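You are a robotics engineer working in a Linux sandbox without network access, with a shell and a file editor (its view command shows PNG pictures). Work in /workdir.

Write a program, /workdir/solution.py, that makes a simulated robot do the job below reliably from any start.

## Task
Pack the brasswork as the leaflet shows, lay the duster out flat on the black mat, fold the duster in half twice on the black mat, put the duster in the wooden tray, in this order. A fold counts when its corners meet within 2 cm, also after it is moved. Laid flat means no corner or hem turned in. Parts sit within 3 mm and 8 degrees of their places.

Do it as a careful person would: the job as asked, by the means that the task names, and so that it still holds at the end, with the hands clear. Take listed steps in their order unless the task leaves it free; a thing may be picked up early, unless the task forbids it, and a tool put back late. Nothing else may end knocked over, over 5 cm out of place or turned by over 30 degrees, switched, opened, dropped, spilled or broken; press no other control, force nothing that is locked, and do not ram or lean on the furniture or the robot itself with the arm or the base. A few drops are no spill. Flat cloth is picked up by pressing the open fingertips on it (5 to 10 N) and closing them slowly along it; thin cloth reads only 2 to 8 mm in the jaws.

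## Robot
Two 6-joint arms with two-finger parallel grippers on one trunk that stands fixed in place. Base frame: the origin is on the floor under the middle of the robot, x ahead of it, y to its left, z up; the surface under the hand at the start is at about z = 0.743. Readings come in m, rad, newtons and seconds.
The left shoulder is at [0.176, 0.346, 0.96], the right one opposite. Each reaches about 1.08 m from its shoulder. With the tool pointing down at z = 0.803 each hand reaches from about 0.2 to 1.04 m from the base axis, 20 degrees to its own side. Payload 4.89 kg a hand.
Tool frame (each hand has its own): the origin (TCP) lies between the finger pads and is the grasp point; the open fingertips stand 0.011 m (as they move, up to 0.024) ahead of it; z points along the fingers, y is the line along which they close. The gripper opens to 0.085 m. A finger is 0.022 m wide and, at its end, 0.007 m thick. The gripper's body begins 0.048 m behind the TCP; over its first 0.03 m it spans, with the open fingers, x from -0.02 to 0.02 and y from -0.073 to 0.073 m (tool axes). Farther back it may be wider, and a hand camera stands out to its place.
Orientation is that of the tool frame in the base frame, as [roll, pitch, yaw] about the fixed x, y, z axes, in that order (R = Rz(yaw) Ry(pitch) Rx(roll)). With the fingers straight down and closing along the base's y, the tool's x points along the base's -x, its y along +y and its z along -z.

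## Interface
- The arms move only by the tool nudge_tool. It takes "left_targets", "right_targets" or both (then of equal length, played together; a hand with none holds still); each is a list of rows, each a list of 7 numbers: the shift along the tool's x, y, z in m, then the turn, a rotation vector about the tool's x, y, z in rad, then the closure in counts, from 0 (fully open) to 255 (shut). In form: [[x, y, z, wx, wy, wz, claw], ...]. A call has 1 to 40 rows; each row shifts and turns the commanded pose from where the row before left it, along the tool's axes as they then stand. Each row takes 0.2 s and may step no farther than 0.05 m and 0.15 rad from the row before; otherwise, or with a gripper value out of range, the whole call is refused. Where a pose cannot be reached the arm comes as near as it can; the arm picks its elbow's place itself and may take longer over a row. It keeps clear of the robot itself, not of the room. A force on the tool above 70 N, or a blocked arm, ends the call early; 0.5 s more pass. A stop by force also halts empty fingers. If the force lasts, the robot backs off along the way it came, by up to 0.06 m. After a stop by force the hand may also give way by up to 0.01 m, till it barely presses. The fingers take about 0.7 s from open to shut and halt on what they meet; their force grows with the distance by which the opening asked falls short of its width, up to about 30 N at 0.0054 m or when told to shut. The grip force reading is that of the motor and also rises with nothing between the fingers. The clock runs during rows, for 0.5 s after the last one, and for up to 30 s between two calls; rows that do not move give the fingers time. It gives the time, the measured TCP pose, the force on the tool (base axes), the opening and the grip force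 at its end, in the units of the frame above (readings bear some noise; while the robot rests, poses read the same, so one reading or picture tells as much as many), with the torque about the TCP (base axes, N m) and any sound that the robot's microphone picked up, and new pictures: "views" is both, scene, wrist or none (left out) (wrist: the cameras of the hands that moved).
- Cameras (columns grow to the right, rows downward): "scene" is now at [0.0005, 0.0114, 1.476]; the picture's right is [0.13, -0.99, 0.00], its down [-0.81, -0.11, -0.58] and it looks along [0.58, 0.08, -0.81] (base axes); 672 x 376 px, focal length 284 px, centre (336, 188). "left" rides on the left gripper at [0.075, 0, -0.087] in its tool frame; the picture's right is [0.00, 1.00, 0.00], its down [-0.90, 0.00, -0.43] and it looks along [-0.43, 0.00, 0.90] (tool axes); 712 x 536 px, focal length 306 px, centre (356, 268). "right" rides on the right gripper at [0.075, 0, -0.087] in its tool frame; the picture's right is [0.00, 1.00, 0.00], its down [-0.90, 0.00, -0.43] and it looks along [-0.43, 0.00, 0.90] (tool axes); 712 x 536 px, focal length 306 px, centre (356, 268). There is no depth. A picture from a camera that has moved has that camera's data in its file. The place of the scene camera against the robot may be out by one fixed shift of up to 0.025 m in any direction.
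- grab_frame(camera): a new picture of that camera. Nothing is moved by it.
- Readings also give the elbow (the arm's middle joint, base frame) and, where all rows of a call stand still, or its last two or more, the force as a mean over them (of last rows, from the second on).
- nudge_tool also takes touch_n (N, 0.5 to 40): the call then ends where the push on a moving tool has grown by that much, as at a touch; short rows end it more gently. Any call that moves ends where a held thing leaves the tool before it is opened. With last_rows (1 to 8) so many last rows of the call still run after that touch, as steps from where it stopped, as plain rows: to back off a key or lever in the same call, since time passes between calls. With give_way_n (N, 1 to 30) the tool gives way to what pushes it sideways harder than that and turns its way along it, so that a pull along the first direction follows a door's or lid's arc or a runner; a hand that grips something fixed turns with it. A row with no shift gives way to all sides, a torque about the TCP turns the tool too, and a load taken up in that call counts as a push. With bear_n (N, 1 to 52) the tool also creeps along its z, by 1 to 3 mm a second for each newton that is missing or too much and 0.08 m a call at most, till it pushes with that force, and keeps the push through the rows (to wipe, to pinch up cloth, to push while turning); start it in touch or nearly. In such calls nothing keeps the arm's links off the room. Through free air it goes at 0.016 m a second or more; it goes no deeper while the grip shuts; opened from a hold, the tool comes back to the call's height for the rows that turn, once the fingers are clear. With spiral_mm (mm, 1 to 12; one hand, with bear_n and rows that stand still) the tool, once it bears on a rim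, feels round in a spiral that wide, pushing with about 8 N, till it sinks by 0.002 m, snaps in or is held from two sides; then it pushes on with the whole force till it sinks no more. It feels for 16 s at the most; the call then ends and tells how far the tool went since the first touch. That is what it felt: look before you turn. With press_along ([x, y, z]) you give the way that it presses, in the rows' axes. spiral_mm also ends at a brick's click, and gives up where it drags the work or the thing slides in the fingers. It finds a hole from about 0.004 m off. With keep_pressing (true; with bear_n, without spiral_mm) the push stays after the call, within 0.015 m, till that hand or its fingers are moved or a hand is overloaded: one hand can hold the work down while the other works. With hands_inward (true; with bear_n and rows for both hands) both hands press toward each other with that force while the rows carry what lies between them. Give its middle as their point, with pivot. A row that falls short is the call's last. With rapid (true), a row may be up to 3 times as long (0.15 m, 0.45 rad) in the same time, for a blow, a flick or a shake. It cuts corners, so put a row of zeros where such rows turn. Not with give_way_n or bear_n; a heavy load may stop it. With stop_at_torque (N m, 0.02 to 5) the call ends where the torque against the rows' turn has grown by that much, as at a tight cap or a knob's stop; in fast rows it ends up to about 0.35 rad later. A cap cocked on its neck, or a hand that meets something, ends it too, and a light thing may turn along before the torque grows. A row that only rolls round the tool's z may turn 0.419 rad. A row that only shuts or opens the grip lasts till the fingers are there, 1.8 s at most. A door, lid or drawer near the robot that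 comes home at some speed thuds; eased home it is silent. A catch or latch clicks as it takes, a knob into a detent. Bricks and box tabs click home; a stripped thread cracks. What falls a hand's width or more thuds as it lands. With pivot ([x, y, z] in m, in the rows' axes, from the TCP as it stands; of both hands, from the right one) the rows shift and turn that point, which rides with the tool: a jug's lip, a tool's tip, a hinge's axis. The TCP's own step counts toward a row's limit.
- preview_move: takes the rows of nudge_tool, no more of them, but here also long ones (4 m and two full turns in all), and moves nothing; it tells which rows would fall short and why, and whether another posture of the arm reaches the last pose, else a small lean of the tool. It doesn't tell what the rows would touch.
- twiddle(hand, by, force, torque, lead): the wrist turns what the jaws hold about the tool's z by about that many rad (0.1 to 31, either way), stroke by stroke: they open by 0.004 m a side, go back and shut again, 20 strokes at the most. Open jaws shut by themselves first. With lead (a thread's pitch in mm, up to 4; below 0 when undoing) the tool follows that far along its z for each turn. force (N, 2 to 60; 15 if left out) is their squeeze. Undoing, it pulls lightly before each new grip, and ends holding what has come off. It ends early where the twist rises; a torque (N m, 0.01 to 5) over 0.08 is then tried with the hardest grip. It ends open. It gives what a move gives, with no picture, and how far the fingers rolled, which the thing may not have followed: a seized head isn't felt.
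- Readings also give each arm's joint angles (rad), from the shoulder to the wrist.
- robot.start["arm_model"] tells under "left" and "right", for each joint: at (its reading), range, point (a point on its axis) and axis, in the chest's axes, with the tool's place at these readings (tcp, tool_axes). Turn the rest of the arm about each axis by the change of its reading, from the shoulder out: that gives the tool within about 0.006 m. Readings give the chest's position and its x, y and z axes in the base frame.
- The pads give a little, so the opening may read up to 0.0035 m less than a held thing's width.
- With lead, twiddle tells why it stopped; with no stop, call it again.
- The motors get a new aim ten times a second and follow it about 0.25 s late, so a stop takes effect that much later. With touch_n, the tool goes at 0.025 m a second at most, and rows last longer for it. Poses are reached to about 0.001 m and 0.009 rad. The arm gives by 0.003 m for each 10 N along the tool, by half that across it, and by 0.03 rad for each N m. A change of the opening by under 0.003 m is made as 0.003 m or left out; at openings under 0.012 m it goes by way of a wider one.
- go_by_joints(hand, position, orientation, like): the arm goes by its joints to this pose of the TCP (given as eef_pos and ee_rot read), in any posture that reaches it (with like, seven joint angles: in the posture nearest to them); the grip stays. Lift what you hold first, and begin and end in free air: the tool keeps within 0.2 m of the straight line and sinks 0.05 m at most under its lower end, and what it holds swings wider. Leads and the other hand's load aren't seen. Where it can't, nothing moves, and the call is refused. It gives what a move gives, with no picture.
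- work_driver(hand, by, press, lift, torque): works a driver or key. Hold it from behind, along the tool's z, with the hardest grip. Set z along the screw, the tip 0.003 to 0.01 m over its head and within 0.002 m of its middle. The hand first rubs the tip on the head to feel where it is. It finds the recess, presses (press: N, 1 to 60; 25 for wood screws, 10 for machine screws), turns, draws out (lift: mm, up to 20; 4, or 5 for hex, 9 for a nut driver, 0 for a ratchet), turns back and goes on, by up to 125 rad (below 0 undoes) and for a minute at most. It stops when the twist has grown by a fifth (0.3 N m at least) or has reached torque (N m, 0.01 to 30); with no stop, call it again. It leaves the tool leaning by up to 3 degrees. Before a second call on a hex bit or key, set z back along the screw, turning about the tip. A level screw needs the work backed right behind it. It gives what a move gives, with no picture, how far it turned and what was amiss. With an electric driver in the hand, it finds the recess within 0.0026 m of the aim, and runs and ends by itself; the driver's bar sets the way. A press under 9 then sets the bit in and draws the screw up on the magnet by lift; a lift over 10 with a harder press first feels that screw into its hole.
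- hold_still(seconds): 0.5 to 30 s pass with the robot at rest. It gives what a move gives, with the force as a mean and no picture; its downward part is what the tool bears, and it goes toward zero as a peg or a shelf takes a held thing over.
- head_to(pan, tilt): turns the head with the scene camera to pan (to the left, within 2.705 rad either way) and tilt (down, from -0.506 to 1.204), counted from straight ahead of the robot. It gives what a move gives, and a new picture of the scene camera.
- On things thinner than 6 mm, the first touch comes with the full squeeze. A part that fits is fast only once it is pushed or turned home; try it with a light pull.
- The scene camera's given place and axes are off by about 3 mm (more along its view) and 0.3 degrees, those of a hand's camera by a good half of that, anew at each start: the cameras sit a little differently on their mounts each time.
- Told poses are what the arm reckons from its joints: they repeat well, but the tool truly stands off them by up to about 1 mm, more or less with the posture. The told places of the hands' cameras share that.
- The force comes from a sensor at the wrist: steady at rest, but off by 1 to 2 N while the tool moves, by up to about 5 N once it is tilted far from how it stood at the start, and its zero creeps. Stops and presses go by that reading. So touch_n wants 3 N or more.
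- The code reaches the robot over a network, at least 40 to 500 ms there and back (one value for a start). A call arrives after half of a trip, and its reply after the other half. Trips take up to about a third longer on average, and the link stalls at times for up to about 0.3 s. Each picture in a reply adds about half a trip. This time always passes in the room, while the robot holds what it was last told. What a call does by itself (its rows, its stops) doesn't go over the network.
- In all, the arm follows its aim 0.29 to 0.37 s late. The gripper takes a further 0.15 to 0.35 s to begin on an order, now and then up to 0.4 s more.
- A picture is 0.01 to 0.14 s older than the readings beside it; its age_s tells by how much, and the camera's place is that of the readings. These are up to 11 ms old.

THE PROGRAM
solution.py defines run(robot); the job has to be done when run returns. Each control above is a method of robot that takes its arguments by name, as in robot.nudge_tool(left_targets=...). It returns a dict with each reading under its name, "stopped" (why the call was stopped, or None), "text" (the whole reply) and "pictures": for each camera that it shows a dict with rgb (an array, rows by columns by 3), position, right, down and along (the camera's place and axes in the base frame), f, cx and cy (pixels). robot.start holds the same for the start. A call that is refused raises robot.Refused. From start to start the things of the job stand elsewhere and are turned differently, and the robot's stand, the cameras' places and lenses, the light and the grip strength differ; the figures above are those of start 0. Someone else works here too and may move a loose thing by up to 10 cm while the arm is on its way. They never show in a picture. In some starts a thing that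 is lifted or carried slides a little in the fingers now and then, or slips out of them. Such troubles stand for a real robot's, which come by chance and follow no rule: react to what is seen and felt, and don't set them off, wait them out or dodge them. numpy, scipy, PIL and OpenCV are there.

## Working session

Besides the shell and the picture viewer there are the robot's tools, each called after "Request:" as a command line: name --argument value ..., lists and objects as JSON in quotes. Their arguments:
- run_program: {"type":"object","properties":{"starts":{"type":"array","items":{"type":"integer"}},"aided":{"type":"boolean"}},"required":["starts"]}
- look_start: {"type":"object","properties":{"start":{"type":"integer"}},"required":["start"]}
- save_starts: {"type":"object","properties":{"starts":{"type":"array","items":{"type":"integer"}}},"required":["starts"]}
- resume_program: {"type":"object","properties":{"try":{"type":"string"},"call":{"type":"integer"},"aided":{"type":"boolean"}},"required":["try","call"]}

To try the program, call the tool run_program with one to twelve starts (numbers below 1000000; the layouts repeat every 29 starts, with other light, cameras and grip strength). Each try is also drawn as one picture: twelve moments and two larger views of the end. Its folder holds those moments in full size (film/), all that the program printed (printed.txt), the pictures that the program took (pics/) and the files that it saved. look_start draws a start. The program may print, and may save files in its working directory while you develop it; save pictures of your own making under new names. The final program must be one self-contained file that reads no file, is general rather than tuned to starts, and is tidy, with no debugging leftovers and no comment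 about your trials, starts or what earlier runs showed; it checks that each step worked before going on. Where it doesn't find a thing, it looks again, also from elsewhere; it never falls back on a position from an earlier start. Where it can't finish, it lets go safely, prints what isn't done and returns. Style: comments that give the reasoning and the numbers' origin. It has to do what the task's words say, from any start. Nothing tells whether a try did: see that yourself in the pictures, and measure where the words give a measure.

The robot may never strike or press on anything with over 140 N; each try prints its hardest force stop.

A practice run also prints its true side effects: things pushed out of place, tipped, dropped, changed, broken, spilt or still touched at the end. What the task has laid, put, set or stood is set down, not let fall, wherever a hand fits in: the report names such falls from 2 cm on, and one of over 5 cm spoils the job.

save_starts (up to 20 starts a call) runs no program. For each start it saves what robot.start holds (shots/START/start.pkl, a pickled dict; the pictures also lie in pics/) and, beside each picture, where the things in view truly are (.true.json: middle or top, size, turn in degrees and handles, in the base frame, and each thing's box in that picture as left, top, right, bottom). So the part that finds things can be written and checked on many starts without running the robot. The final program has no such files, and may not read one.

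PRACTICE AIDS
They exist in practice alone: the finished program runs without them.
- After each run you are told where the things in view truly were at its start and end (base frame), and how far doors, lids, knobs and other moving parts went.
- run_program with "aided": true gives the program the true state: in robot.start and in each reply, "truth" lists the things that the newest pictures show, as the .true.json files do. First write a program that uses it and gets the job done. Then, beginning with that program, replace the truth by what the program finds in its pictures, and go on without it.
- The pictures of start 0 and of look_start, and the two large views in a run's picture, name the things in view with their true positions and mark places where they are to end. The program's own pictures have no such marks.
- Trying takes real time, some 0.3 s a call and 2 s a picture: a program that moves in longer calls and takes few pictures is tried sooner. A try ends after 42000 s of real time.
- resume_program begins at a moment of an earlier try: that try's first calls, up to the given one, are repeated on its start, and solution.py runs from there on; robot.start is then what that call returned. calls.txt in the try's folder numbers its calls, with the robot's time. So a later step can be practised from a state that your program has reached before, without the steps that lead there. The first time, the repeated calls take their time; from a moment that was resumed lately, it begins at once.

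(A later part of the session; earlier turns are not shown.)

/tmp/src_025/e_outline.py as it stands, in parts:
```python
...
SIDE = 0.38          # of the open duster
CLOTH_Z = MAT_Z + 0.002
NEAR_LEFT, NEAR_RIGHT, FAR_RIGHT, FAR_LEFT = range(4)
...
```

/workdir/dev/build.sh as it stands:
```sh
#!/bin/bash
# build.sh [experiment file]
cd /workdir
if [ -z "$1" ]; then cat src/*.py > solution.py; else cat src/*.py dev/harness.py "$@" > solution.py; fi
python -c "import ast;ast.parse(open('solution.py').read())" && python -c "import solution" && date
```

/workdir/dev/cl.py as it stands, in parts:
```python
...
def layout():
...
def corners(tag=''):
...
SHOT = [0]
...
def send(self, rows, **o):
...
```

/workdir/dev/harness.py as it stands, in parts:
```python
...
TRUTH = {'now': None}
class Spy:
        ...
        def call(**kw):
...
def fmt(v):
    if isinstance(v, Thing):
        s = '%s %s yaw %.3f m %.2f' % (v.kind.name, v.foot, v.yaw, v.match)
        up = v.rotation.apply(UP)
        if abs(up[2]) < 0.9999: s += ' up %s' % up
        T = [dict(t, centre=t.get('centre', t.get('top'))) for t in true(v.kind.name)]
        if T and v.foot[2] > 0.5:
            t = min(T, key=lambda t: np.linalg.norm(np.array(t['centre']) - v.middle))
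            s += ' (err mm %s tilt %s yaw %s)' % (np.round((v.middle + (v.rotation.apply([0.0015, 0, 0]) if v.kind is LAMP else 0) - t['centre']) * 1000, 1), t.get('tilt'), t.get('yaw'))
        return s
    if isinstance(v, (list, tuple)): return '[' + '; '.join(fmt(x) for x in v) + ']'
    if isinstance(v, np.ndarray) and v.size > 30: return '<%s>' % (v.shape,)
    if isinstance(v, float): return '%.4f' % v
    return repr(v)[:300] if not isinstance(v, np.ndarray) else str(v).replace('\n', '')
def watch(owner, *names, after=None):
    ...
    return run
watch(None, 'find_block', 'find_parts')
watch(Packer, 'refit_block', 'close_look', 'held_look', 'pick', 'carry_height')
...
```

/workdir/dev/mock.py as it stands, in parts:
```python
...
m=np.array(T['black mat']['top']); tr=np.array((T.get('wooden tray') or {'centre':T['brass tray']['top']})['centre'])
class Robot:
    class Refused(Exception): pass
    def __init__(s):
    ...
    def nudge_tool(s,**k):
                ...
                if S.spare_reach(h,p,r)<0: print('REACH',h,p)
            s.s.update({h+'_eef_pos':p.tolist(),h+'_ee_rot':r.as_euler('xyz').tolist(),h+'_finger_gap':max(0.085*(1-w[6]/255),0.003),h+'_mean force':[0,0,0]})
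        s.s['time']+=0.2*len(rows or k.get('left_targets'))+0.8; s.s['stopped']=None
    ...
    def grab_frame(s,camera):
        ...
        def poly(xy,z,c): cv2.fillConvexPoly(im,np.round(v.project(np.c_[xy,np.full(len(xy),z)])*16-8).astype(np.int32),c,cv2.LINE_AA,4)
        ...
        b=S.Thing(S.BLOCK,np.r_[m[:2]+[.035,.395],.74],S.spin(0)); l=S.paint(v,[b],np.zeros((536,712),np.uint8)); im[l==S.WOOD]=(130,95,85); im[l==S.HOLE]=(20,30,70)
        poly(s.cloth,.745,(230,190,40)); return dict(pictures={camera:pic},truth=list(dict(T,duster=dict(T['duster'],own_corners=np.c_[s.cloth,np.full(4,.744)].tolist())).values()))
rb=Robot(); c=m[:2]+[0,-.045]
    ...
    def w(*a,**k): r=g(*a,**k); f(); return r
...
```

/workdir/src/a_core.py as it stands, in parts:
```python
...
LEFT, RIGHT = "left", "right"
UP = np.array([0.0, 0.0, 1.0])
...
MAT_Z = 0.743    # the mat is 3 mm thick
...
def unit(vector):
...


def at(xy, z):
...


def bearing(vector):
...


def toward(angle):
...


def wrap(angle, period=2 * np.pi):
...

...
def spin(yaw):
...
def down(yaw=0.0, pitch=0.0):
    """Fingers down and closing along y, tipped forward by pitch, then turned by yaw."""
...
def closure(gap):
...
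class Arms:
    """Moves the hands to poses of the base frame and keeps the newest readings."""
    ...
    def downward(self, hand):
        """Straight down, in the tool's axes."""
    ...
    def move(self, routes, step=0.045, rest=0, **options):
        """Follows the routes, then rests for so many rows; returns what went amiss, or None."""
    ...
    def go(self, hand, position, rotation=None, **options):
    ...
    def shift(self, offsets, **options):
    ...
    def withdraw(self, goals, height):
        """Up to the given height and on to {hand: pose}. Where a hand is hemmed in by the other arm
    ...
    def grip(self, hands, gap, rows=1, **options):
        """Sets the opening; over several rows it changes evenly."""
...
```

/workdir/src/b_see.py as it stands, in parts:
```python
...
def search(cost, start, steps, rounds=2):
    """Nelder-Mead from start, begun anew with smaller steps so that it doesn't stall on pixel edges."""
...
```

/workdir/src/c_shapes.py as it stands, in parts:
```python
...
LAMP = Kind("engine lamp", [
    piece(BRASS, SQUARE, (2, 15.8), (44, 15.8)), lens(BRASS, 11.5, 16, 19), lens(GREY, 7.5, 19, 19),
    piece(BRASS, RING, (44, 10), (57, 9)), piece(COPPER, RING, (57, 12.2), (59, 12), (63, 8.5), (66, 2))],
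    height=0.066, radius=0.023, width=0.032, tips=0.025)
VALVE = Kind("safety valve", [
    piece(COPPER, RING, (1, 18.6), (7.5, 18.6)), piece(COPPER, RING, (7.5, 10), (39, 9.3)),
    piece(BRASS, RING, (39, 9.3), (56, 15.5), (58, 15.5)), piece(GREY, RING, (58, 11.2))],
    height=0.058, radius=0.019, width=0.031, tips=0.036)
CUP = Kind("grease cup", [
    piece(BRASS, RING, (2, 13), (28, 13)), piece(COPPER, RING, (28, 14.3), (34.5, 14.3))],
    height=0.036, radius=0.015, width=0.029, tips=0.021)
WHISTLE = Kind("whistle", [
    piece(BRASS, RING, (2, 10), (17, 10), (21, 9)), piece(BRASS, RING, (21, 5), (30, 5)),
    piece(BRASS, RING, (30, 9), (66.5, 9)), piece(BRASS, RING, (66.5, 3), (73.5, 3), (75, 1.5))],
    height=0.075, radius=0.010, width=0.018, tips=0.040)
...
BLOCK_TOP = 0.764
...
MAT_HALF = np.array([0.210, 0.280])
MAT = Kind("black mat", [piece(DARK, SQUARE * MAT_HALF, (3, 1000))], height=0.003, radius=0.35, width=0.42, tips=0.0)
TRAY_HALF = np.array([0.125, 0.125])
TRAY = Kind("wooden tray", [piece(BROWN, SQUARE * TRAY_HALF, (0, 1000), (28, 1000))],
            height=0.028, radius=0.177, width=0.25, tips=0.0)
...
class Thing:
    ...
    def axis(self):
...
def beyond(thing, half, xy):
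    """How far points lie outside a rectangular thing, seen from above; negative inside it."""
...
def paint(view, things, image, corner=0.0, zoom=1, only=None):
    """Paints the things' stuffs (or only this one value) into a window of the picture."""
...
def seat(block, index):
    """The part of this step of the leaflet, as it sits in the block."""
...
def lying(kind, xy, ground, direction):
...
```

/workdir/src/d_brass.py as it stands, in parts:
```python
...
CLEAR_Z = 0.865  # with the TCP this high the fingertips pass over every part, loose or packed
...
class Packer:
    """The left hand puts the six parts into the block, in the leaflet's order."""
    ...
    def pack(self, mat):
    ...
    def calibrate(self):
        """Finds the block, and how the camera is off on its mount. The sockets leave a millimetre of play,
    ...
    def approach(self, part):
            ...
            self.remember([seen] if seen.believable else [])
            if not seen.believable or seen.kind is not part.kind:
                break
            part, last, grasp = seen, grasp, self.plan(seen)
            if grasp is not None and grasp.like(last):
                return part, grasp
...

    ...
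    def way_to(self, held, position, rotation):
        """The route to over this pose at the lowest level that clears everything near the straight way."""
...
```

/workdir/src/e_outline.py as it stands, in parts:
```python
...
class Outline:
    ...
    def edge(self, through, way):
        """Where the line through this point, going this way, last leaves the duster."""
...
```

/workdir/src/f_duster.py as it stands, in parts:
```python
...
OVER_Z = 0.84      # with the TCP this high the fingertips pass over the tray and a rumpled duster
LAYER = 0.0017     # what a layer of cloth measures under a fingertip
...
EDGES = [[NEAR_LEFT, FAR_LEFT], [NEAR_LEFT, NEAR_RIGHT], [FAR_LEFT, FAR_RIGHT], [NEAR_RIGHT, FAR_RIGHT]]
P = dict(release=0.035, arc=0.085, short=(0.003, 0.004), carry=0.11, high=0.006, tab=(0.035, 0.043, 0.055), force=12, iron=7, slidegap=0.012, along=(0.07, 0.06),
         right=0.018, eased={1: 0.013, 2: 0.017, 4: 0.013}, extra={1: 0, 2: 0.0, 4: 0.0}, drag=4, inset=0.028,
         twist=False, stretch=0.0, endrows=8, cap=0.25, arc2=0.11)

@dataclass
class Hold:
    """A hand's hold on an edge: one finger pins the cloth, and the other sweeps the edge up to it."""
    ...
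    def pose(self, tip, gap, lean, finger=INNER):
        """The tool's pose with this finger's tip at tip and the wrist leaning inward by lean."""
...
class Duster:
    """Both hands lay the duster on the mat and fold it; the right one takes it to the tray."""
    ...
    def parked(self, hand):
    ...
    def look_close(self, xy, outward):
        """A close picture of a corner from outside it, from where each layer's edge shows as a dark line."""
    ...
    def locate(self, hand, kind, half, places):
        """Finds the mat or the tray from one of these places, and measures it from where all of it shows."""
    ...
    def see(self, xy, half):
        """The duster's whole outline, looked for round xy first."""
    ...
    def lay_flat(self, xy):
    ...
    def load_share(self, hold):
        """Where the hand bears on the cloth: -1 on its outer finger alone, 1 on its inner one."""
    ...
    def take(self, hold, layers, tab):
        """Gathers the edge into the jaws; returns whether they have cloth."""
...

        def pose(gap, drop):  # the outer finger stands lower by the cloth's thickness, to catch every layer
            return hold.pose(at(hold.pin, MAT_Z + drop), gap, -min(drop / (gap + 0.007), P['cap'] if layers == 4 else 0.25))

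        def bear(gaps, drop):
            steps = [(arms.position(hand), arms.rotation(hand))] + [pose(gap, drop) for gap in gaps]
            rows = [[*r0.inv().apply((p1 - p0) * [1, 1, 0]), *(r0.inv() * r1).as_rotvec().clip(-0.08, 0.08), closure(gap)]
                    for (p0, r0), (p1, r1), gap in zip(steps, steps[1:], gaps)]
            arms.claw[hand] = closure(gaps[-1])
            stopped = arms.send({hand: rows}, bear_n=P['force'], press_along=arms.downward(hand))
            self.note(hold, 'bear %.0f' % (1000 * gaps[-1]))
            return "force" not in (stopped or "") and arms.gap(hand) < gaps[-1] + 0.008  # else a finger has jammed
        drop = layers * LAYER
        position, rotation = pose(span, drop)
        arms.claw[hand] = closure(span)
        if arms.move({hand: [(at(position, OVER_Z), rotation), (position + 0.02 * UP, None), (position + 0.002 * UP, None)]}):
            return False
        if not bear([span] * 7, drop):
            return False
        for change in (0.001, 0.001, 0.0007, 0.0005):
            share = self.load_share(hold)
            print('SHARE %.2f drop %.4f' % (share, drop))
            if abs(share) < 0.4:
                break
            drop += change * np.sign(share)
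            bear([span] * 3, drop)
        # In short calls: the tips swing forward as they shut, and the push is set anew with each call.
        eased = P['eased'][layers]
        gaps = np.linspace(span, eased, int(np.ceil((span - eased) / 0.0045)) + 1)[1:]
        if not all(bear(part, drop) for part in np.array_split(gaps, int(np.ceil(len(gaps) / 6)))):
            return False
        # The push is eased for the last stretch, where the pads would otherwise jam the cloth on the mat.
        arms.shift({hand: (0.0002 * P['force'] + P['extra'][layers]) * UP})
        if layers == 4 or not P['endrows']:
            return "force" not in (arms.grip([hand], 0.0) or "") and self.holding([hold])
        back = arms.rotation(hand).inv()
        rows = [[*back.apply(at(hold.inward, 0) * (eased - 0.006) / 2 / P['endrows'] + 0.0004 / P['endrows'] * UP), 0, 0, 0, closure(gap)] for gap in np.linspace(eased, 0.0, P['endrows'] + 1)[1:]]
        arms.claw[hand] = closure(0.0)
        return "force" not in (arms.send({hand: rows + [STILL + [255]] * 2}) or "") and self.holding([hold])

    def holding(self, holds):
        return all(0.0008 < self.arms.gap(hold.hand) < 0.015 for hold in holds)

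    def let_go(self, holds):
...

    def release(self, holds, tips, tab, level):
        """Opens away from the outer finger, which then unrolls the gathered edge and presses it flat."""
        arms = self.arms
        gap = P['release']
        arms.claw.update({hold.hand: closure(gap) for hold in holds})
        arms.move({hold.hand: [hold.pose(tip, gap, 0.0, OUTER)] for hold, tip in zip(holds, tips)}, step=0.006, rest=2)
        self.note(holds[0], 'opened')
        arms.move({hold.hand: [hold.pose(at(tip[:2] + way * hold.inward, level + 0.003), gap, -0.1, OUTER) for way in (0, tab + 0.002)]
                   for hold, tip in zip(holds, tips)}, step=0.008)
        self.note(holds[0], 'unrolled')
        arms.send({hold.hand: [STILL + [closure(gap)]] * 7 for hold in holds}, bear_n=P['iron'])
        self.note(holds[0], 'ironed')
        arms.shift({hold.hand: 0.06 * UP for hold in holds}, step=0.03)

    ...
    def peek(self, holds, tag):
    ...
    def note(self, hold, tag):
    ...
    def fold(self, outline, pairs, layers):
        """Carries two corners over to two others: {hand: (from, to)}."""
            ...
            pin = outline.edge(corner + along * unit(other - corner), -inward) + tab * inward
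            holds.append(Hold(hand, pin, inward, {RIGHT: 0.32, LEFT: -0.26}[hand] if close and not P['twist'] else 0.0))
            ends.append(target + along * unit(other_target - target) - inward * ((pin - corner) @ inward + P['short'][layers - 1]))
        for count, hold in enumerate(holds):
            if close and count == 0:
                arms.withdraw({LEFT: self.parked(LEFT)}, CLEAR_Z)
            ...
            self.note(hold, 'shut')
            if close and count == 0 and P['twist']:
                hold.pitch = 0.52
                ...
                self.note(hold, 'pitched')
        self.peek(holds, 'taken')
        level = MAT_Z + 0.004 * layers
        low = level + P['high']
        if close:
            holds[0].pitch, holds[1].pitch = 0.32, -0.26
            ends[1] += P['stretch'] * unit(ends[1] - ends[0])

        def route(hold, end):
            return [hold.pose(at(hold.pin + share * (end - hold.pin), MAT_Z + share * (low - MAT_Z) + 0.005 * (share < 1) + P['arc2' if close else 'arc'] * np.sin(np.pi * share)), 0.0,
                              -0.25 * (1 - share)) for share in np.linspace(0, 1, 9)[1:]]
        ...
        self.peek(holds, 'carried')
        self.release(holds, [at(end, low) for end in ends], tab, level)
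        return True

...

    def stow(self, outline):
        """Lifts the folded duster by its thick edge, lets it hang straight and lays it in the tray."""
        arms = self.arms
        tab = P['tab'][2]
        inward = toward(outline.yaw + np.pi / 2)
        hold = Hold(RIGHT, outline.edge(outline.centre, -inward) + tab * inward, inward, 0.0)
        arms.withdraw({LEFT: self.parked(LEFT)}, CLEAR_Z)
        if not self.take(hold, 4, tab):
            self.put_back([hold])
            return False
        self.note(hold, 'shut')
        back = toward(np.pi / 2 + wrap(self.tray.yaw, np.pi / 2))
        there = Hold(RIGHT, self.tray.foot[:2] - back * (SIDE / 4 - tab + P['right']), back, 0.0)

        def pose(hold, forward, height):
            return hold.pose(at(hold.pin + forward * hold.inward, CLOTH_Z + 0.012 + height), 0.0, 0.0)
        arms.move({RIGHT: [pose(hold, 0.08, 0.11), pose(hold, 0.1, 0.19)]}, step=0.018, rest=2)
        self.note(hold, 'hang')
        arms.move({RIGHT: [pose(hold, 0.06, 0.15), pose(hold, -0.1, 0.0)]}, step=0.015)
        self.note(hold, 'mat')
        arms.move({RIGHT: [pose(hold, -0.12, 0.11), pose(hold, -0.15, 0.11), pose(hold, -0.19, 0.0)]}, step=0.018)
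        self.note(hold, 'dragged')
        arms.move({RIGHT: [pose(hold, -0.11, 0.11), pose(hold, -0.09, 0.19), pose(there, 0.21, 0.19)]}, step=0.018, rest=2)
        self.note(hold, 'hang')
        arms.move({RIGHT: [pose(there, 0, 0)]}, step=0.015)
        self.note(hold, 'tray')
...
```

```bash
cd /workdir; python - <<'E'
s=open('src/f_duster.py').read()
old=s[s.index("P = dict("):s.index("@dataclass\nclass Hold")]
s=s.replace(old,'''P = dict(release=(0.035, 0.035), arc=(0.085, 0.11), short=(0.003, -0.001), carry=0.085, high=0.006, tab=(0.035, 0.043, 0.065), force={1: 12, 2: 12, 4: 14},
         iron=7, slidegap=0.012, along=(0.07, 0.06), right=0.018, eased={1: 0.013, 2: 0.017}, drag=4, inset=0.028, stagger=0.007)


''')
old=s[s.index("        def pose(gap, drop):"):s.index("    def holding(self, holds):")]
s=s.replace(old,'''        def pose(gap, drop):  # the outer finger stands lower by the cloth's thickness, to catch every layer
            return hold.pose(at(hold.pin, MAT_Z + drop), gap, -min(drop / (gap + 0.007), 0.25))

        def bear(gaps, drop):
            steps = [(arms.position(hand), arms.rotation(hand))] + [pose(gap, drop) for gap in gaps]
            rows = [[*r0.inv().apply((p1 - p0) * [1, 1, 0]), *(r0.inv() * r1).as_rotvec().clip(-0.08, 0.08), closure(gap)]
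                    for (p0, r0), (p1, r1), gap in zip(steps, steps[1:], gaps)]
            arms.claw[hand] = closure(gaps[-1])
            stopped = arms.send({hand: rows}, bear_n=P['force'][layers], press_along=arms.downward(hand))
            return "force" not in (stopped or "") and arms.gap(hand) < gaps[-1] + 0.014  # else a finger has jammed
        drop = layers * LAYER
        position, rotation = pose(span, drop)
        arms.claw[hand] = closure(span)
        if arms.move({hand: [(at(position, OVER_Z), rotation), (position + 0.02 * UP, None), (position + 0.002 * UP, None)]}):
            return False
        if not bear([span] * 7, drop):
            return False
        for change in (0.001, 0.001, 0.0007, 0.0005):
            share = self.load_share(hold)
            if abs(share) < 0.4:
                break
            drop += change * np.sign(share)
            bear([span] * 3, drop)
        # In short calls: the tips swing forward as they shut, and the push is set anew with each call.
        eased = P['eased'].get(layers, 0.0)
        gaps = np.linspace(span, eased, int(np.ceil((span - eased) / (0.0045 if eased else 0.0053))) + 1)[1:]
        if not all(bear(part, drop) for part in np.array_split(gaps, int(np.ceil(len(gaps) / (6 if eased else 7))))):
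            return False
        if eased:
            # The push is eased for the last stretch, where the pads would otherwise jam the cloth on the mat.
            arms.shift({hand: 0.0002 * P['force'][layers] * UP})
            way = arms.rotation(hand).inv().apply(at(hold.inward, 0) * (eased - 0.006) / 2 + 0.0004 * UP)
            arms.claw[hand] = closure(0.0)
            arms.send({hand: [[*way / 8, 0, 0, 0, closure(gap)] for gap in np.linspace(eased, 0.0, 9)[1:]]})
        arms.grip([hand], 0.0, rows=2)
        return self.holding([hold])

''')
s=s.replace("def release(self, holds, tips, tab, level):","def release(self, holds, tips, tab, level, gap):").replace("        gap = P['release']\n","")
s=s.replace("self.release(holds, [at(end, low) for end in ends], tab, level)","self.release(holds, [at(end, low) for end in ends], tab, level, P['release'][layers - 1])")
s=s.replace("if close and not P['twist'] else 0.0))","if close else 0.0))")
s=s.replace("""+ P['short'][layers - 1]))
""","""+ P['short'][layers - 1])
                        + (not close) * P['stagger'] * unit(b2 - a2))
""")
old=s[s.index("            if close and count == 0 and P['twist']:"):s.index("        self.peek(holds, 'taken')")]
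s=s.replace(old,'')
old=s[s.index("        if close:\n            holds[0].pitch"):s.index("\n        def route(hold, end):")]
s=s.replace(old,'')
s=s.replace("P['arc2' if close else 'arc']","P['arc'][layers - 1]")
old=s[s.index("    def stow(self, outline):"):]
s=s.replace(old,'''    def stow(self, outline):
        """Draws the folded duster by its thick edge over the rim and lays it in the middle of the tray."""
        arms = self.arms
        tab = P['tab'][2]
        middle = outline.corners[[NEAR_RIGHT, FAR_RIGHT]].mean(0)
        inward = unit(outline.centre - middle)
        hold = Hold(RIGHT, outline.edge(middle, -inward) + tab * inward, inward, 0.0)
        arms.withdraw({LEFT: self.parked(LEFT)}, CLEAR_Z)
        if not self.take(hold, 4, tab):
            self.let_go([hold])
            return False
        self.note(hold, 'shut')
        back = toward(np.pi / 2 + wrap(self.tray.yaw, np.pi / 2))
        there = Hold(RIGHT, self.tray.foot[:2] - back * (SIDE / 4 - tab + P['right']), back, 0.0)
        height = P['carry']
        arms.move({RIGHT: [hold.pose(at(hold.pin - 0.085 * inward, CLOTH_Z + height), 0.0, -0.3)]}, step=0.018)
        self.note(hold, 'lifted')
        arms.move({RIGHT: [there.pose(at(there.pin + 0.07 * back, CLOTH_Z + height), 0.0, -0.1)]}, step=0.018)
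        self.note(hold, 'over')
        arms.move({RIGHT: [there.pose(at(there.pin, CLOTH_Z + 0.015), 0.0, 0.0)]}, step=0.018)
        self.note(hold, 'tray')
        held = self.holding([hold])
        self.let_go([there])
        return held
''')
import re
for tag in ("'opened'","'unrolled'","'ironed'","'down'"):
    s=s.replace("        self.note(holds[0], %s)\n"%tag,"")
open('src/f_duster.py','w').write(s)
h=open('dev/harness.py').read()
h=h[:h.index("watch(None, 'find_block'")]+'''def trues():
    return ' '.join('%s%s/%s/%s' % (t['name'].split()[-1][0], np.round(np.array(t['centre']) * 1000).astype(int).tolist(), t['tilt'], t['yaw']) for t in TRUTH['now'] or [] if t['name'] in (LAMP.name, VALVE.name, CUP.name, WHISTLE.name)).replace(', ', ',')
watch(None, 'find_block', 'find_parts')
watch(Packer, 'approach', 'take', 'insert', 'set_aside')
watch(Packer, 'calibrate', after=lambda s: (s.arms.camera_error[LEFT], fmt(s.block)))
watch(Packer, 'inspect', after=lambda s, i: (i, s.filled, trues()))
'''
h=h.replace("    if isinstance(v, (list, tuple)):","    if isinstance(v, Grasp): return 'Grasp %s yaw %.2f pitch %.2f skew %.1f merit %.4f' % (v.position, v.yaw, v.pitch, v.skew, v.merit)\n    if isinstance(v, (list, tuple)):")
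open('dev/harness.py','w').write(h)
E
cat > dev/fix.py <<'E'

DROPS = {}
def fixture(n):
    """Drops parts on purpose, to practise the recovery."""
    rng = np.random.default_rng(n)
    for k, index in enumerate(rng.permutation(6)[:3]): DROPS[int(index)] = int((n + k) % 4)
    _insert = Packer.insert
    def insert(self, held, index):
        if index not in DROPS: return _insert(self, held, index)
        mode = DROPS.pop(index); arms = self.arms
        target = seat(self.block, index); rotation = target.rotation * held.rotation.inv()
        position = at(target.foot, BLOCK_TOP + 0.004) - rotation.apply(held.foot)
        lift, over = self.way_to(held, position, rotation)
        arms.move({LEFT: [lift]})
        share = [0.0, 0.45, 1.0, 0.0][mode]
        p = lift[0] + share * (over[0] - lift[0])
        if mode == 2: arms.go(LEFT, p + [*rng.normal(0, 0.004, 2), 0], rotation, rest=1)
        else:
            arms.go(LEFT, at(p, max(p[2], 0.85)), down(rng.uniform(-1.5, 1.5), [-0.6, -0.5, 0, -1.1][mode]), rest=1)
        arms.grip([LEFT], 0.06, rows=3); print('DROPPED', index, mode)
        arms.go(LEFT, at(arms.position(LEFT), 0.9), down())
        return False
    Packer.insert = insert
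E
cat > dev/e8.py <<'E'

@logged
def run(robot):
    n = layout()
    A, B = {0:(0,0),3:(1,0),5:(0,1),9:(1,1),11:(0,0),15:(1,0),19:(0,1),20:(1,1),22:(0,0),23:(1,0),26:(0,1),28:(1,1)}.get(n,(0,0))
    P.update([dict(), dict(tab=(0.035, 0.055, 0.065), force={1: 10, 2: 9, 4: 14}, release=(0.035, 0.045))][A])
    P.update([dict(), dict(carry=0.05)][B])
    print('layout', n, 'A', A, 'B', B)
    fixture(n)
    arms = Arms(robot)
    arms.go(RIGHT, [0.55, -0.35, 1.0], down())
    p = Packer(arms); p.calibrate()
    d = Duster(arms)
    d.mat = d.locate(LEFT, MAT, MAT_HALF, [p.block.foot[:2] - [0.035, 0.395]])
    try: p.pack(d.mat)
    except Trouble as t: print('TROUBLE', t)
    except Exception: traceback.print_exc(file=sys.stdout)
    print('PACKED')
    arms.save = True
    d.tray = d.locate(RIGHT, TRAY, TRAY_HALF, [d.mat.foot[:2] + [-0.05, -0.42]])
    o = d.lay_flat(d.mat.foot[:2] + [0.22, -0.4])
    print('FLAT')
    if not any(d.fold(o, {RIGHT: (FAR_RIGHT, NEAR_RIGHT), LEFT: (FAR_LEFT, NEAR_LEFT)}, 1) for _ in range(3)): return
    o = d.see(o.centre - [0.095, 0], 0.17)
    d.look_close(o.corners[1], unit([-1, -1])); corners('close one v%02d' % SHOT[0])
    print('FOLD1')
    d.notes = True
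    if not any(d.fold(o, {RIGHT: (NEAR_RIGHT, NEAR_LEFT), LEFT: (FAR_RIGHT, FAR_LEFT)}, 2) for _ in range(2)): return
    d.look_close(o.corners[0], unit([-1, 1])); corners('close mat v%02d' % SHOT[0])
    o = d.see(o.centre + [0, 0.095], 0.14)
    print('FOLD2')
    if not any(d.stow(o) for _ in range(3)): return
    o = d.see(d.tray.foot[:2], 0.14)
    d.look_close(o.corners[0], unit([-1, 1])); corners('close tray v%02d' % SHOT[0])
    print('DONE', d.tray.foot)
E
python - <<'E'
# give the mock some brass parts
s=open('/workdir/dev/mock.py').read()
s=s.replace("            s.s.update({h+'_eef_pos'","            if h=='left': brass(s,p,r,rows)\n            s.s.update({h+'_eef_pos'")
s=s.replace("h+'_finger_gap':max(0.085*(1-w[6]/255),0.003)","h+'_finger_gap':max(0.085*(1-w[6]/255),HELD[0].kind.width-.001 if HELD and h=='left' else 0.003)")
s=s.replace("class Robot:","""KINDS={k.name:k for k in (S.LAMP,S.VALVE,S.CUP,S.WHISTLE)}
PARTS=[S.Thing(k,np.r_[m[:2]+o,.74],S.spin(y)) for k,o,y in ((S.LAMP,[-.15,.47],1.),(S.LAMP,[0,.55],2.5),(S.VALVE,[-.16,.38],0),(S.CUP,[-.07,.36],0),(S.CUP,[-.1,.6],0),(S.WHISTLE,[-.08,.45],0))]
HELD=[]; B=S.Thing(S.BLOCK,np.r_[m[:2]+[.035,.395],.74],S.spin(0))
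def brass(s,p,r,rows):
    gap=0.085*(1-rows[-1][6]/255)
    if HELD:
        part,f,q=HELD; part.foot=p+r.apply(f); part.rotation=r*q; part.sunk=0
        if gap>part.kind.width:
            HELD.clear(); g=S.BLOCK_TOP if S.beyond(B,S.BLOCK_HALF,part.middle[:2])<0 else S.MAT_Z if abs(part.middle[1]-m[1])<.28 else .74
            if part.axis[2]>0.97:
                part.rotation=S.spin(part.yaw); part.foot[2]=g
                for i in range(6):
                    if np.linalg.norm((S.seat(B,i).foot-part.foot)[:2])<0.003: part.foot=S.seat(B,i).foot; part.sunk=.016
            else: n=S.lying(part.kind,part.middle,g,S.bearing(part.axis)); part.foot,part.rotation=n.foot,n.rotation
            print('mock release',part.kind.name,part.foot,part.axis)
    else:
        for part in PARTS:
            if np.linalg.norm(part.middle-p)<0.04 and gap<part.kind.width: HELD.extend([part,r.inv().apply(part.foot-p),r.inv()*part.rotation]); break
class Robot:""")
s=s.replace("        poly(s.cloth,.745","""        l=S.paint(v,sorted(PARTS,key=lambda t:-np.linalg.norm(t.middle-v.eye)),np.zeros((536,712),np.uint8)); im[l==S.BRASS]=(190,160,60); im[l==S.COPPER]=(220,150,105); im[l==S.GREY]=(110,110,110)
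        poly(s.cloth,.745""")
open('/workdir/dev/mock.py','w').write(s)
E
dev/build.sh dev/cl.py dev/fix.py dev/e8.py; time python dev/mock.py 0; grep -v "^  #" /tmp/mock/log.txt | cut -c1-230 | head -70
```

```text
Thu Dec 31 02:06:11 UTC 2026
REACH left [0.3725 0.5504 0.865 ]
REACH left [0.3725 0.5504 0.85  ]
REACH left [0.3725 0.5504 0.85  ]
REACH left [0.3725 0.5504 0.85  ]
DONE [ 0.457 -0.336  0.74 ]
t=678.0
layout 0 A 0 B 0
FIND_BLOCK carrying block [0.5701 0.495  0.74  ] yaw 0.001 m 1.00 (err mm [0.1 0.  0. ] tilt 0 yaw -90.0) 
CALIBRATE None (array([-0.    ,  0.    ,  0.0002]), 'carrying block [0.57  0.495 0.74 ] yaw -0.000 m 0.00 (err mm [-0. -0.  0.] tilt 0 yaw -90.0)')
LOCATE black mat [0.5348 0.0999 0.74  ] yaw 0.000 m 0.98 (err mm [-0.2 -0.1 -1.5] tilt None yaw 90.0) 
FIND_PARTS [engine lamp [0.3851 0.5699 0.74  ] yaw 1.000 m 0.95 (err mm [-162.1  -89.8    0. ] tilt 0 yaw 61.0); engine lamp [0.535  0.6499 0.74  ] yaw 2.490 m 0.95 (err mm [-14.2 -10.2   0. ] tilt 0 yaw 61.0); safety valve [0.375
APPROACH [engine lamp [0.5349 0.6501 0.74  ] yaw 2.499 m 0.97 (err mm [-14.3 -10.    0. ] tilt 0 yaw 61.0); Grasp [0.5349 0.6501 0.7888] yaw -0.64 pitch 0.00 skew 0.0 merit 0.0107] 
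TAKE engine lamp [0.     0.     0.0488] yaw 0.000 m 0.00 
INSERT np.True_ 
mock release engine lamp [0.598 0.555 0.748] [0. 0. 1.]
INSPECT None (0, {0}, 'l[548,661,773]/0/61.0 v[416,572,769]/0/-5.0 c[464,628,758]/0/4.0 w[419,487,777]/0/-14.0')
REACH left [0.3725 0.5504 0.865 ]
REACH left [0.3725 0.5504 0.85  ]
REACH left [0.3725 0.5504 0.85  ]
REACH left [0.3725 0.5504 0.85  ]
APPROACH [engine lamp [0.385 0.57  0.74 ] yaw 1.002 m 0.97 (err mm [-162.2  -89.7    0. ] tilt 0 yaw 61.0); Grasp [0.3824 0.5659 0.791 ] yaw -2.14 pitch -0.30 skew 0.0 merit -0.0028] 
TAKE engine lamp [-0.0103  0.      0.0502] yaw 0.000 m 0.00 up [ 0.2955 -0.     -0.9553] 
INSERT np.True_ 
mock release engine lamp [0.598 0.435 0.748] [0. 0. 1.]
INSPECT None (1, {0, 1}, 'l[548,661,773]/0/61.0 v[416,572,769]/0/-5.0 c[464,628,758]/0/4.0 w[419,487,777]/0/-14.0')
APPROACH [safety valve [0.3748 0.48   0.74  ] yaw 0.000 m 0.96 (err mm [-41.2 -92.    0. ] tilt 0 yaw -5.0); Grasp [0.3748 0.48   0.7999] yaw -0.00 pitch 0.00 skew 0.0 merit 0.0120] 
TAKE safety valve [0.     0.     0.0599] yaw 0.000 m 0.00 
mock release safety valve [0.4495 0.4515 0.7555] [0.5899 0.8074 0.    ]
DROPPED 2 1
SET_ASIDE False 
INSPECT None (2, {0, 1}, 'l[548,661,773]/0/61.0 v[416,572,769]/0/-5.0 c[464,628,758]/0/4.0 w[419,487,777]/0/-14.0')
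FIND_PARTS [safety valve [0.4497 0.4513 0.7555] yaw 0.785 m 0.95 up [0.5825 0.8128 0.    ] (err mm [ 50.6 -97.1 -13.5] tilt 0 yaw -5.0); grease cup [0.4351 0.6997 0.74  ] yaw 0.000 m 0.97 (err mm [-28.9  71.7   0. ] tilt 0 yaw 4.0
FIND_PARTS [safety valve [0.4498 0.4512 0.7555] yaw 1.249 m 0.95 up [0.5813 0.8137 0.    ] (err mm [ 50.7 -97.2 -13.5] tilt 0 yaw -5.0); grease cup [0.4351 0.7    0.74  ] yaw 0.000 m 0.96 (err mm [-28.9  72.    0. ] tilt 0 yaw 4.0
FIND_PARTS [safety valve [0.4502 0.4513 0.7555] yaw 0.785 m 0.97 up [0.5804 0.8144 0.    ] (err mm [ 51.  -97.1 -13.5] tilt 0 yaw -5.0); grease cup [0.4349 0.6996 0.74  ] yaw 0.000 m 0.97 (err mm [-29.1  71.6   0. ] tilt 0 yaw 4.0
APPROACH [safety valve [0.4502 0.4513 0.7555] yaw 0.785 m 0.97 up [0.5804 0.8144 0.    ] (err mm [ 51.  -97.1 -13.5] tilt 0 yaw -5.0); None] 
FIND_PARTS [safety valve [0.4497 0.4513 0.7555] yaw 0.785 m 0.95 up [0.5825 0.8128 0.    ] (err mm [ 50.6 -97.1 -13.5] tilt 0 yaw -5.0); grease cup [0.4351 0.6997 0.74  ] yaw 0.000 m 0.97 (err mm [-28.9  71.7   0. ] tilt 0 yaw 4.0
FIND_PARTS [safety valve [0.4498 0.4512 0.7555] yaw 1.249 m 0.95 up [0.5813 0.8137 0.    ] (err mm [ 50.7 -97.2 -13.5] tilt 0 yaw -5.0); grease cup [0.4351 0.7    0.74  ] yaw 0.000 m 0.96 (err mm [-28.9  72.    0. ] tilt 0 yaw 4.0
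FIND_PARTS [safety valve [0.4502 0.4513 0.7555] yaw 0.785 m 0.97 up [0.5804 0.8144 0.    ] (err mm [ 51.  -97.1 -13.5] tilt 0 yaw -5.0); grease cup [0.4349 0.6996 0.74  ] yaw 0.000 m 0.97 (err mm [-29.1  71.6   0. ] tilt 0 yaw 4.0
APPROACH [safety valve [0.4502 0.4513 0.7555] yaw 0.785 m 0.97 up [0.5804 0.8144 0.    ] (err mm [ 51.  -97.1 -13.5] tilt 0 yaw -5.0); None] 
FIND_PARTS [safety valve [0.4497 0.4513 0.7555] yaw 0.785 m 0.95 up [0.5825 0.8128 0.    ] (err mm [ 50.6 -97.1 -13.5] tilt 0 yaw -5.0); grease cup [0.4351 0.6997 0.74  ] yaw 0.000 m 0.97 (err mm [-28.9  71.7   0. ] tilt 0 yaw 4.0
FIND_PARTS [safety valve [0.4498 0.4512 0.7555] yaw 1.249 m 0.95 up [0.5813 0.8137 0.    ] (err mm [ 50.7 -97.2 -13.5] tilt 0 yaw -5.0); grease cup [0.4351 0.7    0.74  ] yaw 0.000 m 0.96 (err mm [-28.9  72.    0. ] tilt 0 yaw 4.0
FIND_PARTS [safety valve [0.4502 0.4513 0.7555] yaw 0.785 m 0.97 up [0.5804 0.8144 0.    ] (err mm [ 51.  -97.1 -13.5] tilt 0 yaw -5.0); grease cup [0.4349 0.6996 0.74  ] yaw 0.000 m 0.97 (err mm [-29.1  71.6   0. ] tilt 0 yaw 4.0
APPROACH [safety valve [0.4502 0.4513 0.7555] yaw 0.785 m 0.97 up [0.5804 0.8144 0.    ] (err mm [ 51.  -97.1 -13.5] tilt 0 yaw -5.0); None] 
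FIND_PARTS [safety valve [0.4497 0.4513 0.7555] yaw 0.785 m 0.95 up [0.5825 0.8128 0.    ] (err mm [ 50.6 -97.1 -13.5] tilt 0 yaw -5.0); grease cup [0.4351 0.6997 0.74  ] yaw 0.000 m 0.97 (err mm [-28.9  71.7   0. ] tilt 0 yaw 4.0
FIND_PARTS [safety valve [0.4498 0.4512 0.7555] yaw 1.249 m 0.95 up [0.5813 0.8137 0.    ] (err mm [ 50.7 -97.2 -13.5] tilt 0 yaw -5.0); grease cup [0.4351 0.7    0.74  ] yaw 0.000 m 0.96 (err mm [-28.9  72.    0. ] tilt 0 yaw 4.0
FIND_PARTS [safety valve [0.4502 0.4513 0.7555] yaw 0.785 m 0.97 up [0.5804 0.8144 0.    ] (err mm [ 51.  -97.1 -13.5] tilt 0 yaw -5.0); grease cup [0.4349 0.6996 0.74  ] yaw 0.000 m 0.97 (err mm [-29.1  71.6   0. ] tilt 0 yaw 4.0
APPROACH [safety valve [0.4502 0.4513 0.7555] yaw 0.785 m 0.97 up [0.5804 0.8144 0.    ] (err mm [ 51.  -97.1 -13.5] tilt 0 yaw -5.0); None] 
FIND_PARTS [safety valve [0.4497 0.4513 0.7555] yaw 0.785 m 0.95 up [0.5825 0.8128 0.    ] (err mm [ 50.6 -97.1 -13.5] tilt 0 yaw -5.0); grease cup [0.4351 0.6997 0.74  ] yaw 0.000 m 0.97 (err mm [-28.9  71.7   0. ] tilt 0 yaw 4.0
FIND_PARTS [safety valve [0.4498 0.4512 0.7555] yaw 1.249 m 0.95 up [0.5813 0.8137 0.    ] (err mm [ 50.7 -97.2 -13.5] tilt 0 yaw -5.0); grease cup [0.4351 0.7    0.74  ] yaw 0.000 m 0.96 (err mm [-28.9  72.    0. ] tilt 0 yaw 4.0
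FIND_PARTS [safety valve [0.4502 0.4513 0.7555] yaw 0.785 m 0.97 up [0.5804 0.8144 0.    ] (err mm [ 51.  -97.1 -13.5] tilt 0 yaw -5.0); grease cup [0.4349 0.6996 0.74  ] yaw 0.000 m 0.97 (err mm [-29.1  71.6   0. ] tilt 0 yaw 4.0
APPROACH [safety valve [0.4502 0.4513 0.7555] yaw 0.785 m 0.97 up [0.5804 0.8144 0.    ] (err mm [ 51.  -97.1 -13.5] tilt 0 yaw -5.0); None] 
FIND_PARTS [safety valve [0.4497 0.4513 0.7555] yaw 0.785 m 0.95 up [0.5825 0.8128 0.    ] (err mm [ 50.6 -97.1 -13.5] tilt 0 yaw -5.0); grease cup [0.4351 0.6997 0.74  ] yaw 0.000 m 0.97 (err mm [-28.9  71.7   0. ] tilt 0 yaw 4.0
FIND_PARTS [safety valve [0.4498 0.4512 0.7555] yaw 1.249 m 0.95 up [0.5813 0.8137 0.    ] (err mm [ 50.7 -97.2 -13.5] tilt 0 yaw -5.0); grease cup [0.4351 0.7    0.74  ] yaw 0.000 m 0.96 (err mm [-28.9  72.    0. ] tilt 0 yaw 4.0
FIND_PARTS [safety valve [0.4502 0.4513 0.7555] yaw 0.785 m 0.97 up [0.5804 0.8144 0.    ] (err mm [ 51.  -97.1 -13.5] tilt 0 yaw -5.0); grease cup [0.4349 0.6996 0.74  ] yaw 0.000 m 0.97 (err mm [-29.1  71.6   0. ] tilt 0 yaw 4.0
APPROACH [safety valve [0.4502 0.4513 0.7555] yaw 0.785 m 0.97 up [0.5804 0.8144 0.    ] (err mm [ 51.  -97.1 -13.5] tilt 0 yaw -5.0); None] 
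FIND_PARTS [safety valve [0.4497 0.4513 0.7555] yaw 0.785 m 0.95 up [0.5825 0.8128 0.    ] (err mm [ 50.6 -97.1 -13.5] tilt 0 yaw -5.0); grease cup [0.4351 0.6997 0.74  ] yaw 0.000 m 0.97 (err mm [-28.9  71.7   0. ] tilt 0 yaw 4.0
FIND_PARTS [safety valve [0.4498 0.4512 0.7555] yaw 1.249 m 0.95 up [0.5813 0.8137 0.    ] (err mm [ 50.7 -97.2 -13.5] tilt 0 yaw -5.0); grease cup [0.4351 0.7    0.74  ] yaw 0.000 m 0.96 (err mm [-28.9  72.    0. ] tilt 0 yaw 4.0
FIND_PARTS [safety valve [0.4502 0.4513 0.7555] yaw 0.785 m 0.97 up [0.5804 0.8144 0.    ] (err mm [ 51.  -97.1 -13.5] tilt 0 yaw -5.0); grease cup [0.4349 0.6996 0.74  ] yaw 0.000 m 0.97 (err mm [-29.1  71.6   0. ] tilt 0 yaw 4.0
APPROACH [safety valve [0.4502 0.4513 0.7555] yaw 0.785 m 0.97 up [0.5804 0.8144 0.    ] (err mm [ 51.  -97.1 -13.5] tilt 0 yaw -5.0); None] 
FIND_PARTS [safety valve [0.4497 0.4513 0.7555] yaw 0.785 m 0.95 up [0.5825 0.8128 0.    ] (err mm [ 50.6 -97.1 -13.5] tilt 0 yaw -5.0); grease cup [0.4351 0.6997 0.74  ] yaw 0.000 m 0.97 (err mm [-28.9  71.7   0. ] tilt 0 yaw 4.0
FIND_PARTS [safety valve [0.4498 0.4512 0.7555] yaw 1.249 m 0.95 up [0.5813 0.8137 0.    ] (err mm [ 50.7 -97.2 -13.5] tilt 0 yaw -5.0); grease cup [0.4351 0.7    0.74  ] yaw 0.000 m 0.96 (err mm [-28.9  72.    0. ] tilt 0 yaw 4.0
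FIND_PARTS [safety valve [0.4502 0.4513 0.7555] yaw 0.785 m 0.97 up [0.5804 0.8144 0.    ] (err mm [ 51.  -97.1 -13.5] tilt 0 yaw -5.0); grease cup [0.4349 0.6996 0.74  ] yaw 0.000 m 0.97 (err mm [-29.1  71.6   0. ] tilt 0 yaw 4.0
APPROACH [safety valve [0.4502 0.4513 0.7555] yaw 0.785 m 0.97 up [0.5804 0.8144 0.    ] (err mm [ 51.  -97.1 -13.5] tilt 0 yaw -5.0); None] 
FIND_PARTS [safety valve [0.4497 0.4513 0.7555] yaw 0.785 m 0.95 up [0.5825 0.8128 0.    ] (err mm [ 50.6 -97.1 -13.5] tilt 0 yaw -5.0); grease cup [0.4351 0.6997 0.74  ] yaw 0.000 m 0.97 (err mm [-28.9  71.7   0. ] tilt 0 yaw 4.0
FIND_PARTS [safety valve [0.4498 0.4512 0.7555] yaw 1.249 m 0.95 up [0.5813 0.8137 0.    ] (err mm [ 50.7 -97.2 -13.5] tilt 0 yaw -5.0); grease cup [0.4351 0.7    0.74  ] yaw 0.000 m 0.96 (err mm [-28.9  72.    0. ] tilt 0 yaw 4.0
FIND_PARTS [safety valve [0.4502 0.4513 0.7555] yaw 0.785 m 0.97 up [0.5804 0.8144 0.    ] (err mm [ 51.  -97.1 -13.5] tilt 0 yaw -5.0); grease cup [0.4349 0.6996 0.74  ] yaw 0.000 m 0.97 (err mm [-29.1  71.6   0. ] tilt 0 yaw 4.0
APPROACH [safety valve [0.4502 0.4513 0.7555] yaw 0.785 m 0.97 up [0.5804 0.8144 0.    ] (err mm [ 51.  -97.1 -13.5] tilt 0 yaw -5.0); None] 
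FIND_PARTS [safety valve [0.4497 0.4513 0.7555] yaw 0.785 m 0.95 up [0.5825 0.8128 0.    ] (err mm [ 50.6 -97.1 -13.5] tilt 0 yaw -5.0); grease cup [0.4351 0.6997 0.74  ] yaw 0.000 m 0.97 (err mm [-28.9  71.7   0. ] tilt 0 yaw 4.0
FIND_PARTS [safety valve [0.4498 0.4512 0.7555] yaw 1.249 m 0.95 up [0.5813 0.8137 0.    ] (err mm [ 50.7 -97.2 -13.5] tilt 0 yaw -5.0); grease cup [0.4351 0.7    0.74  ] yaw 0.000 m 0.96 (err mm [-28.9  72.    0. ] tilt 0 yaw 4.0
FIND_PARTS [safety valve [0.4502 0.4513 0.7555] yaw 0.785 m 0.97 up [0.5804 0.8144 0.    ] (err mm [ 51.  -97.1 -13.5] tilt 0 yaw -5.0); grease cup [0.4349 0.6996 0.74  ] yaw 0.000 m 0.97 (err mm [-29.1  71.6   0. ] tilt 0 yaw 4.0
APPROACH [grease cup [0.4349 0.7    0.74  ] yaw 0.000 m 0.98 (err mm [-29.1  72.    0. ] tilt 0 yaw 4.0); Grasp [0.4349 0.7    0.785 ] yaw 0.00 pitch 0.00 skew 0.0 merit 0.0120] 
TAKE grease cup [0.    0.    0.045] yaw 0.000 m 0.00 
mock release grease cup [0.4241 0.6687 0.7545] [0.3264 0.9452 0.    ]
DROPPED 3 0
SET_ASIDE False 
INSPECT None (3, {0, 1}, 'l[548,661,773]/0/61.0 v[416,572,769]/0/-5.0 c[464,628,758]/0/4.0 w[419,487,777]/0/-14.0')
real	4m23.421s
user	4m20.489s
sys	0m3.087s
```

```bash
cd /workdir; python - <<'E'
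s=open('src/d_brass.py').read()
s=s.replace('''            if not seen.believable or seen.kind is not part.kind:
                break
''','''            if not seen.believable or seen.kind is not part.kind:
                self.failed.append(grasp)  # so that the next look is from another side
                break
''')
open('src/d_brass.py','w').write(s)
s=open('dev/mock.py').read()
s=s.replace("            print('mock release'","            while any(o is not part and not o.sunk and np.linalg.norm((o.middle-part.middle)[:2])<0.05 for o in PARTS) and g<.75: part.foot=part.foot+[0,0.01,0]\n            print('mock release'")
open('dev/mock.py','w').write(s)
E
cat > dev/br.sh <<'E'
#!/bin/bash
# brief brass report
for d in "$@"; do echo "== $d $(head -1 $d/log.txt)"; sed '/^PACKED/q' $d/log.txt | grep -E "^(FIND_PARTS|APPROACH|TAKE|INSERT|SET_ASIDE|INSPECT|DROPPED|TROUBLE|Traceback|[A-Za-z]*Error)|STOP|NOTE" | grep -v "touch_n.*STOP.*push" | python -c "
import sys,re
o=[]
for l in sys.stdin:
    w=l.split()
    if w[0]=='FIND_PARTS': o.append('S(%s)'%''.join(n[0]+('' if 'up [' not in r else '-') for n,r in re.findall(r'(lamp|valve|cup|whistle) ([^;]*)',l)))
    elif w[0]=='APPROACH':
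        m=re.search(r'(lamp|valve|cup|whistle).* m (\S+)( up \[.*?\])?( \(err mm \[(.*?)\] tilt (\S+))?',l); g=re.search(r'pitch (\S+) skew (\S+) merit (\S+?)\]',l)
        up=float(m.group(3)[5:-1].split()[2]) if m.group(3) else 1
        e=[float(x) for x in m.group(5).split()] if m.group(5) else [0,0,0]
        o.append('| %s%s m%s e%.0f t%s %s'%(m.group(1)[0],{1:'',0:'-ly',-1:'-up'}[round(up)],m.group(2)[1:],sum(x*x for x in e)**.5,m.group(6),'p%g'%float(g.group(1))+(' sk'+g.group(2) if float(g.group(2)) else '')+(' M%.0f'%(1000*float(g.group(3))) if float(g.group(3))<0 else '') if g else 'NONE'))
    elif w[0]=='TAKE': o.append('MISS' if w[1]=='None' else '')
    elif w[0]=='INSERT': o.append('in' if 'True' in l else 'NOTIN')
    elif w[0]=='SET_ASIDE': o.append('aside' if 'True' in l else 'lost')
    elif w[0]=='INSPECT': o.append(''.join(re.findall(r'\d',re.search(r'\{.*\}|set\(\)',l).group(0))) or '{}')
    elif w[0]=='DROPPED': o.append('DROP'+w[2])
    elif w[0][0]=='#':
        t=re.split('STOP: |NOTE: ',l)[1]; o.append(w[0]+':'+('slip' if 'left the tool' in t else 'spiral' if 'spiral' in l else 'reach' if 'reach' in t else 'thud' if 'thud' in t else 'touch' if 'touch' in t else t[:50].strip()))
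    else: o.append(l.strip())
print(' '.join(x for x in o if x))"; done
E
chmod +x dev/br.sh; dev/build.sh dev/cl.py dev/fix.py dev/e8.py; (time python dev/mock.py 0) 2>&1 | tail -6; dev/br.sh /tmp/mock; grep -E "mock release|REACH" /tmp/mock/log.txt | uniq | cut -c1-100 | head -30
```

```text
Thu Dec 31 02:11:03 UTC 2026
DONE [ 0.457 -0.336  0.74 ]
t=493.6

real	0m54.086s
user	0m52.927s
sys	0m1.334s
== /tmp/mock layout 0 A 0 B 0
S(llvccw) | l m.97 e17 t0 p0 in 0 | l m.97 e185 t0 p-0.3 M-3 in 01 | v m.96 e101 t0 p0 DROP1 lost 01 S(ccv-w) | v-ly m.99 e62 t0 p0 sk3.1 aside | v-ly m.97 e340 t0 p0.55 aside | v m.97 e334 t0 p0 in 012 | c m.98 e78 t0 p0 DROP0 lost 012 S(c-cw) | c m.98 e168 t0 p0 in 0123 | c-ly m.98 e67 t0 p0.55 aside | c m.98 e378 t0 p0 in 01234 | w m.99 e73 t0 p0 DROP2 lost 01234 S(w) | w m.72 e129 t0 p0 in 012345
mock release engine lamp [0.598 0.555 0.748] [0. 0. 1.]
REACH left [0.3725 0.5504 0.865 ]
REACH left [0.3725 0.5504 0.85  ]
mock release engine lamp [0.598 0.435 0.748] [0. 0. 1.]
mock release safety valve [0.4495 0.5815 0.7555] [0.5899 0.8074 0.    ]
mock release safety valve [0.5147 0.218  0.7585] [0.0022 1.     0.    ]
mock release safety valve [0.5149 0.2526 0.743 ] [0. 0. 1.]
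mock release safety valve [0.598 0.495 0.748] [0. 0. 1.]
mock release grease cup [0.424  0.6687 0.7545] [0.3264 0.9452 0.    ]
mock release grease cup [0.54  0.555 0.748] [0. 0. 1.]
mock release grease cup [0.5148 0.2537 0.743 ] [0. 0. 1.]
mock release grease cup [0.54  0.435 0.748] [0. 0. 1.]
mock release whistle [0.5453 0.4988 0.764 ] [0. 0. 1.]
mock release whistle [0.54  0.495 0.748] [0. 0. 1.]
```

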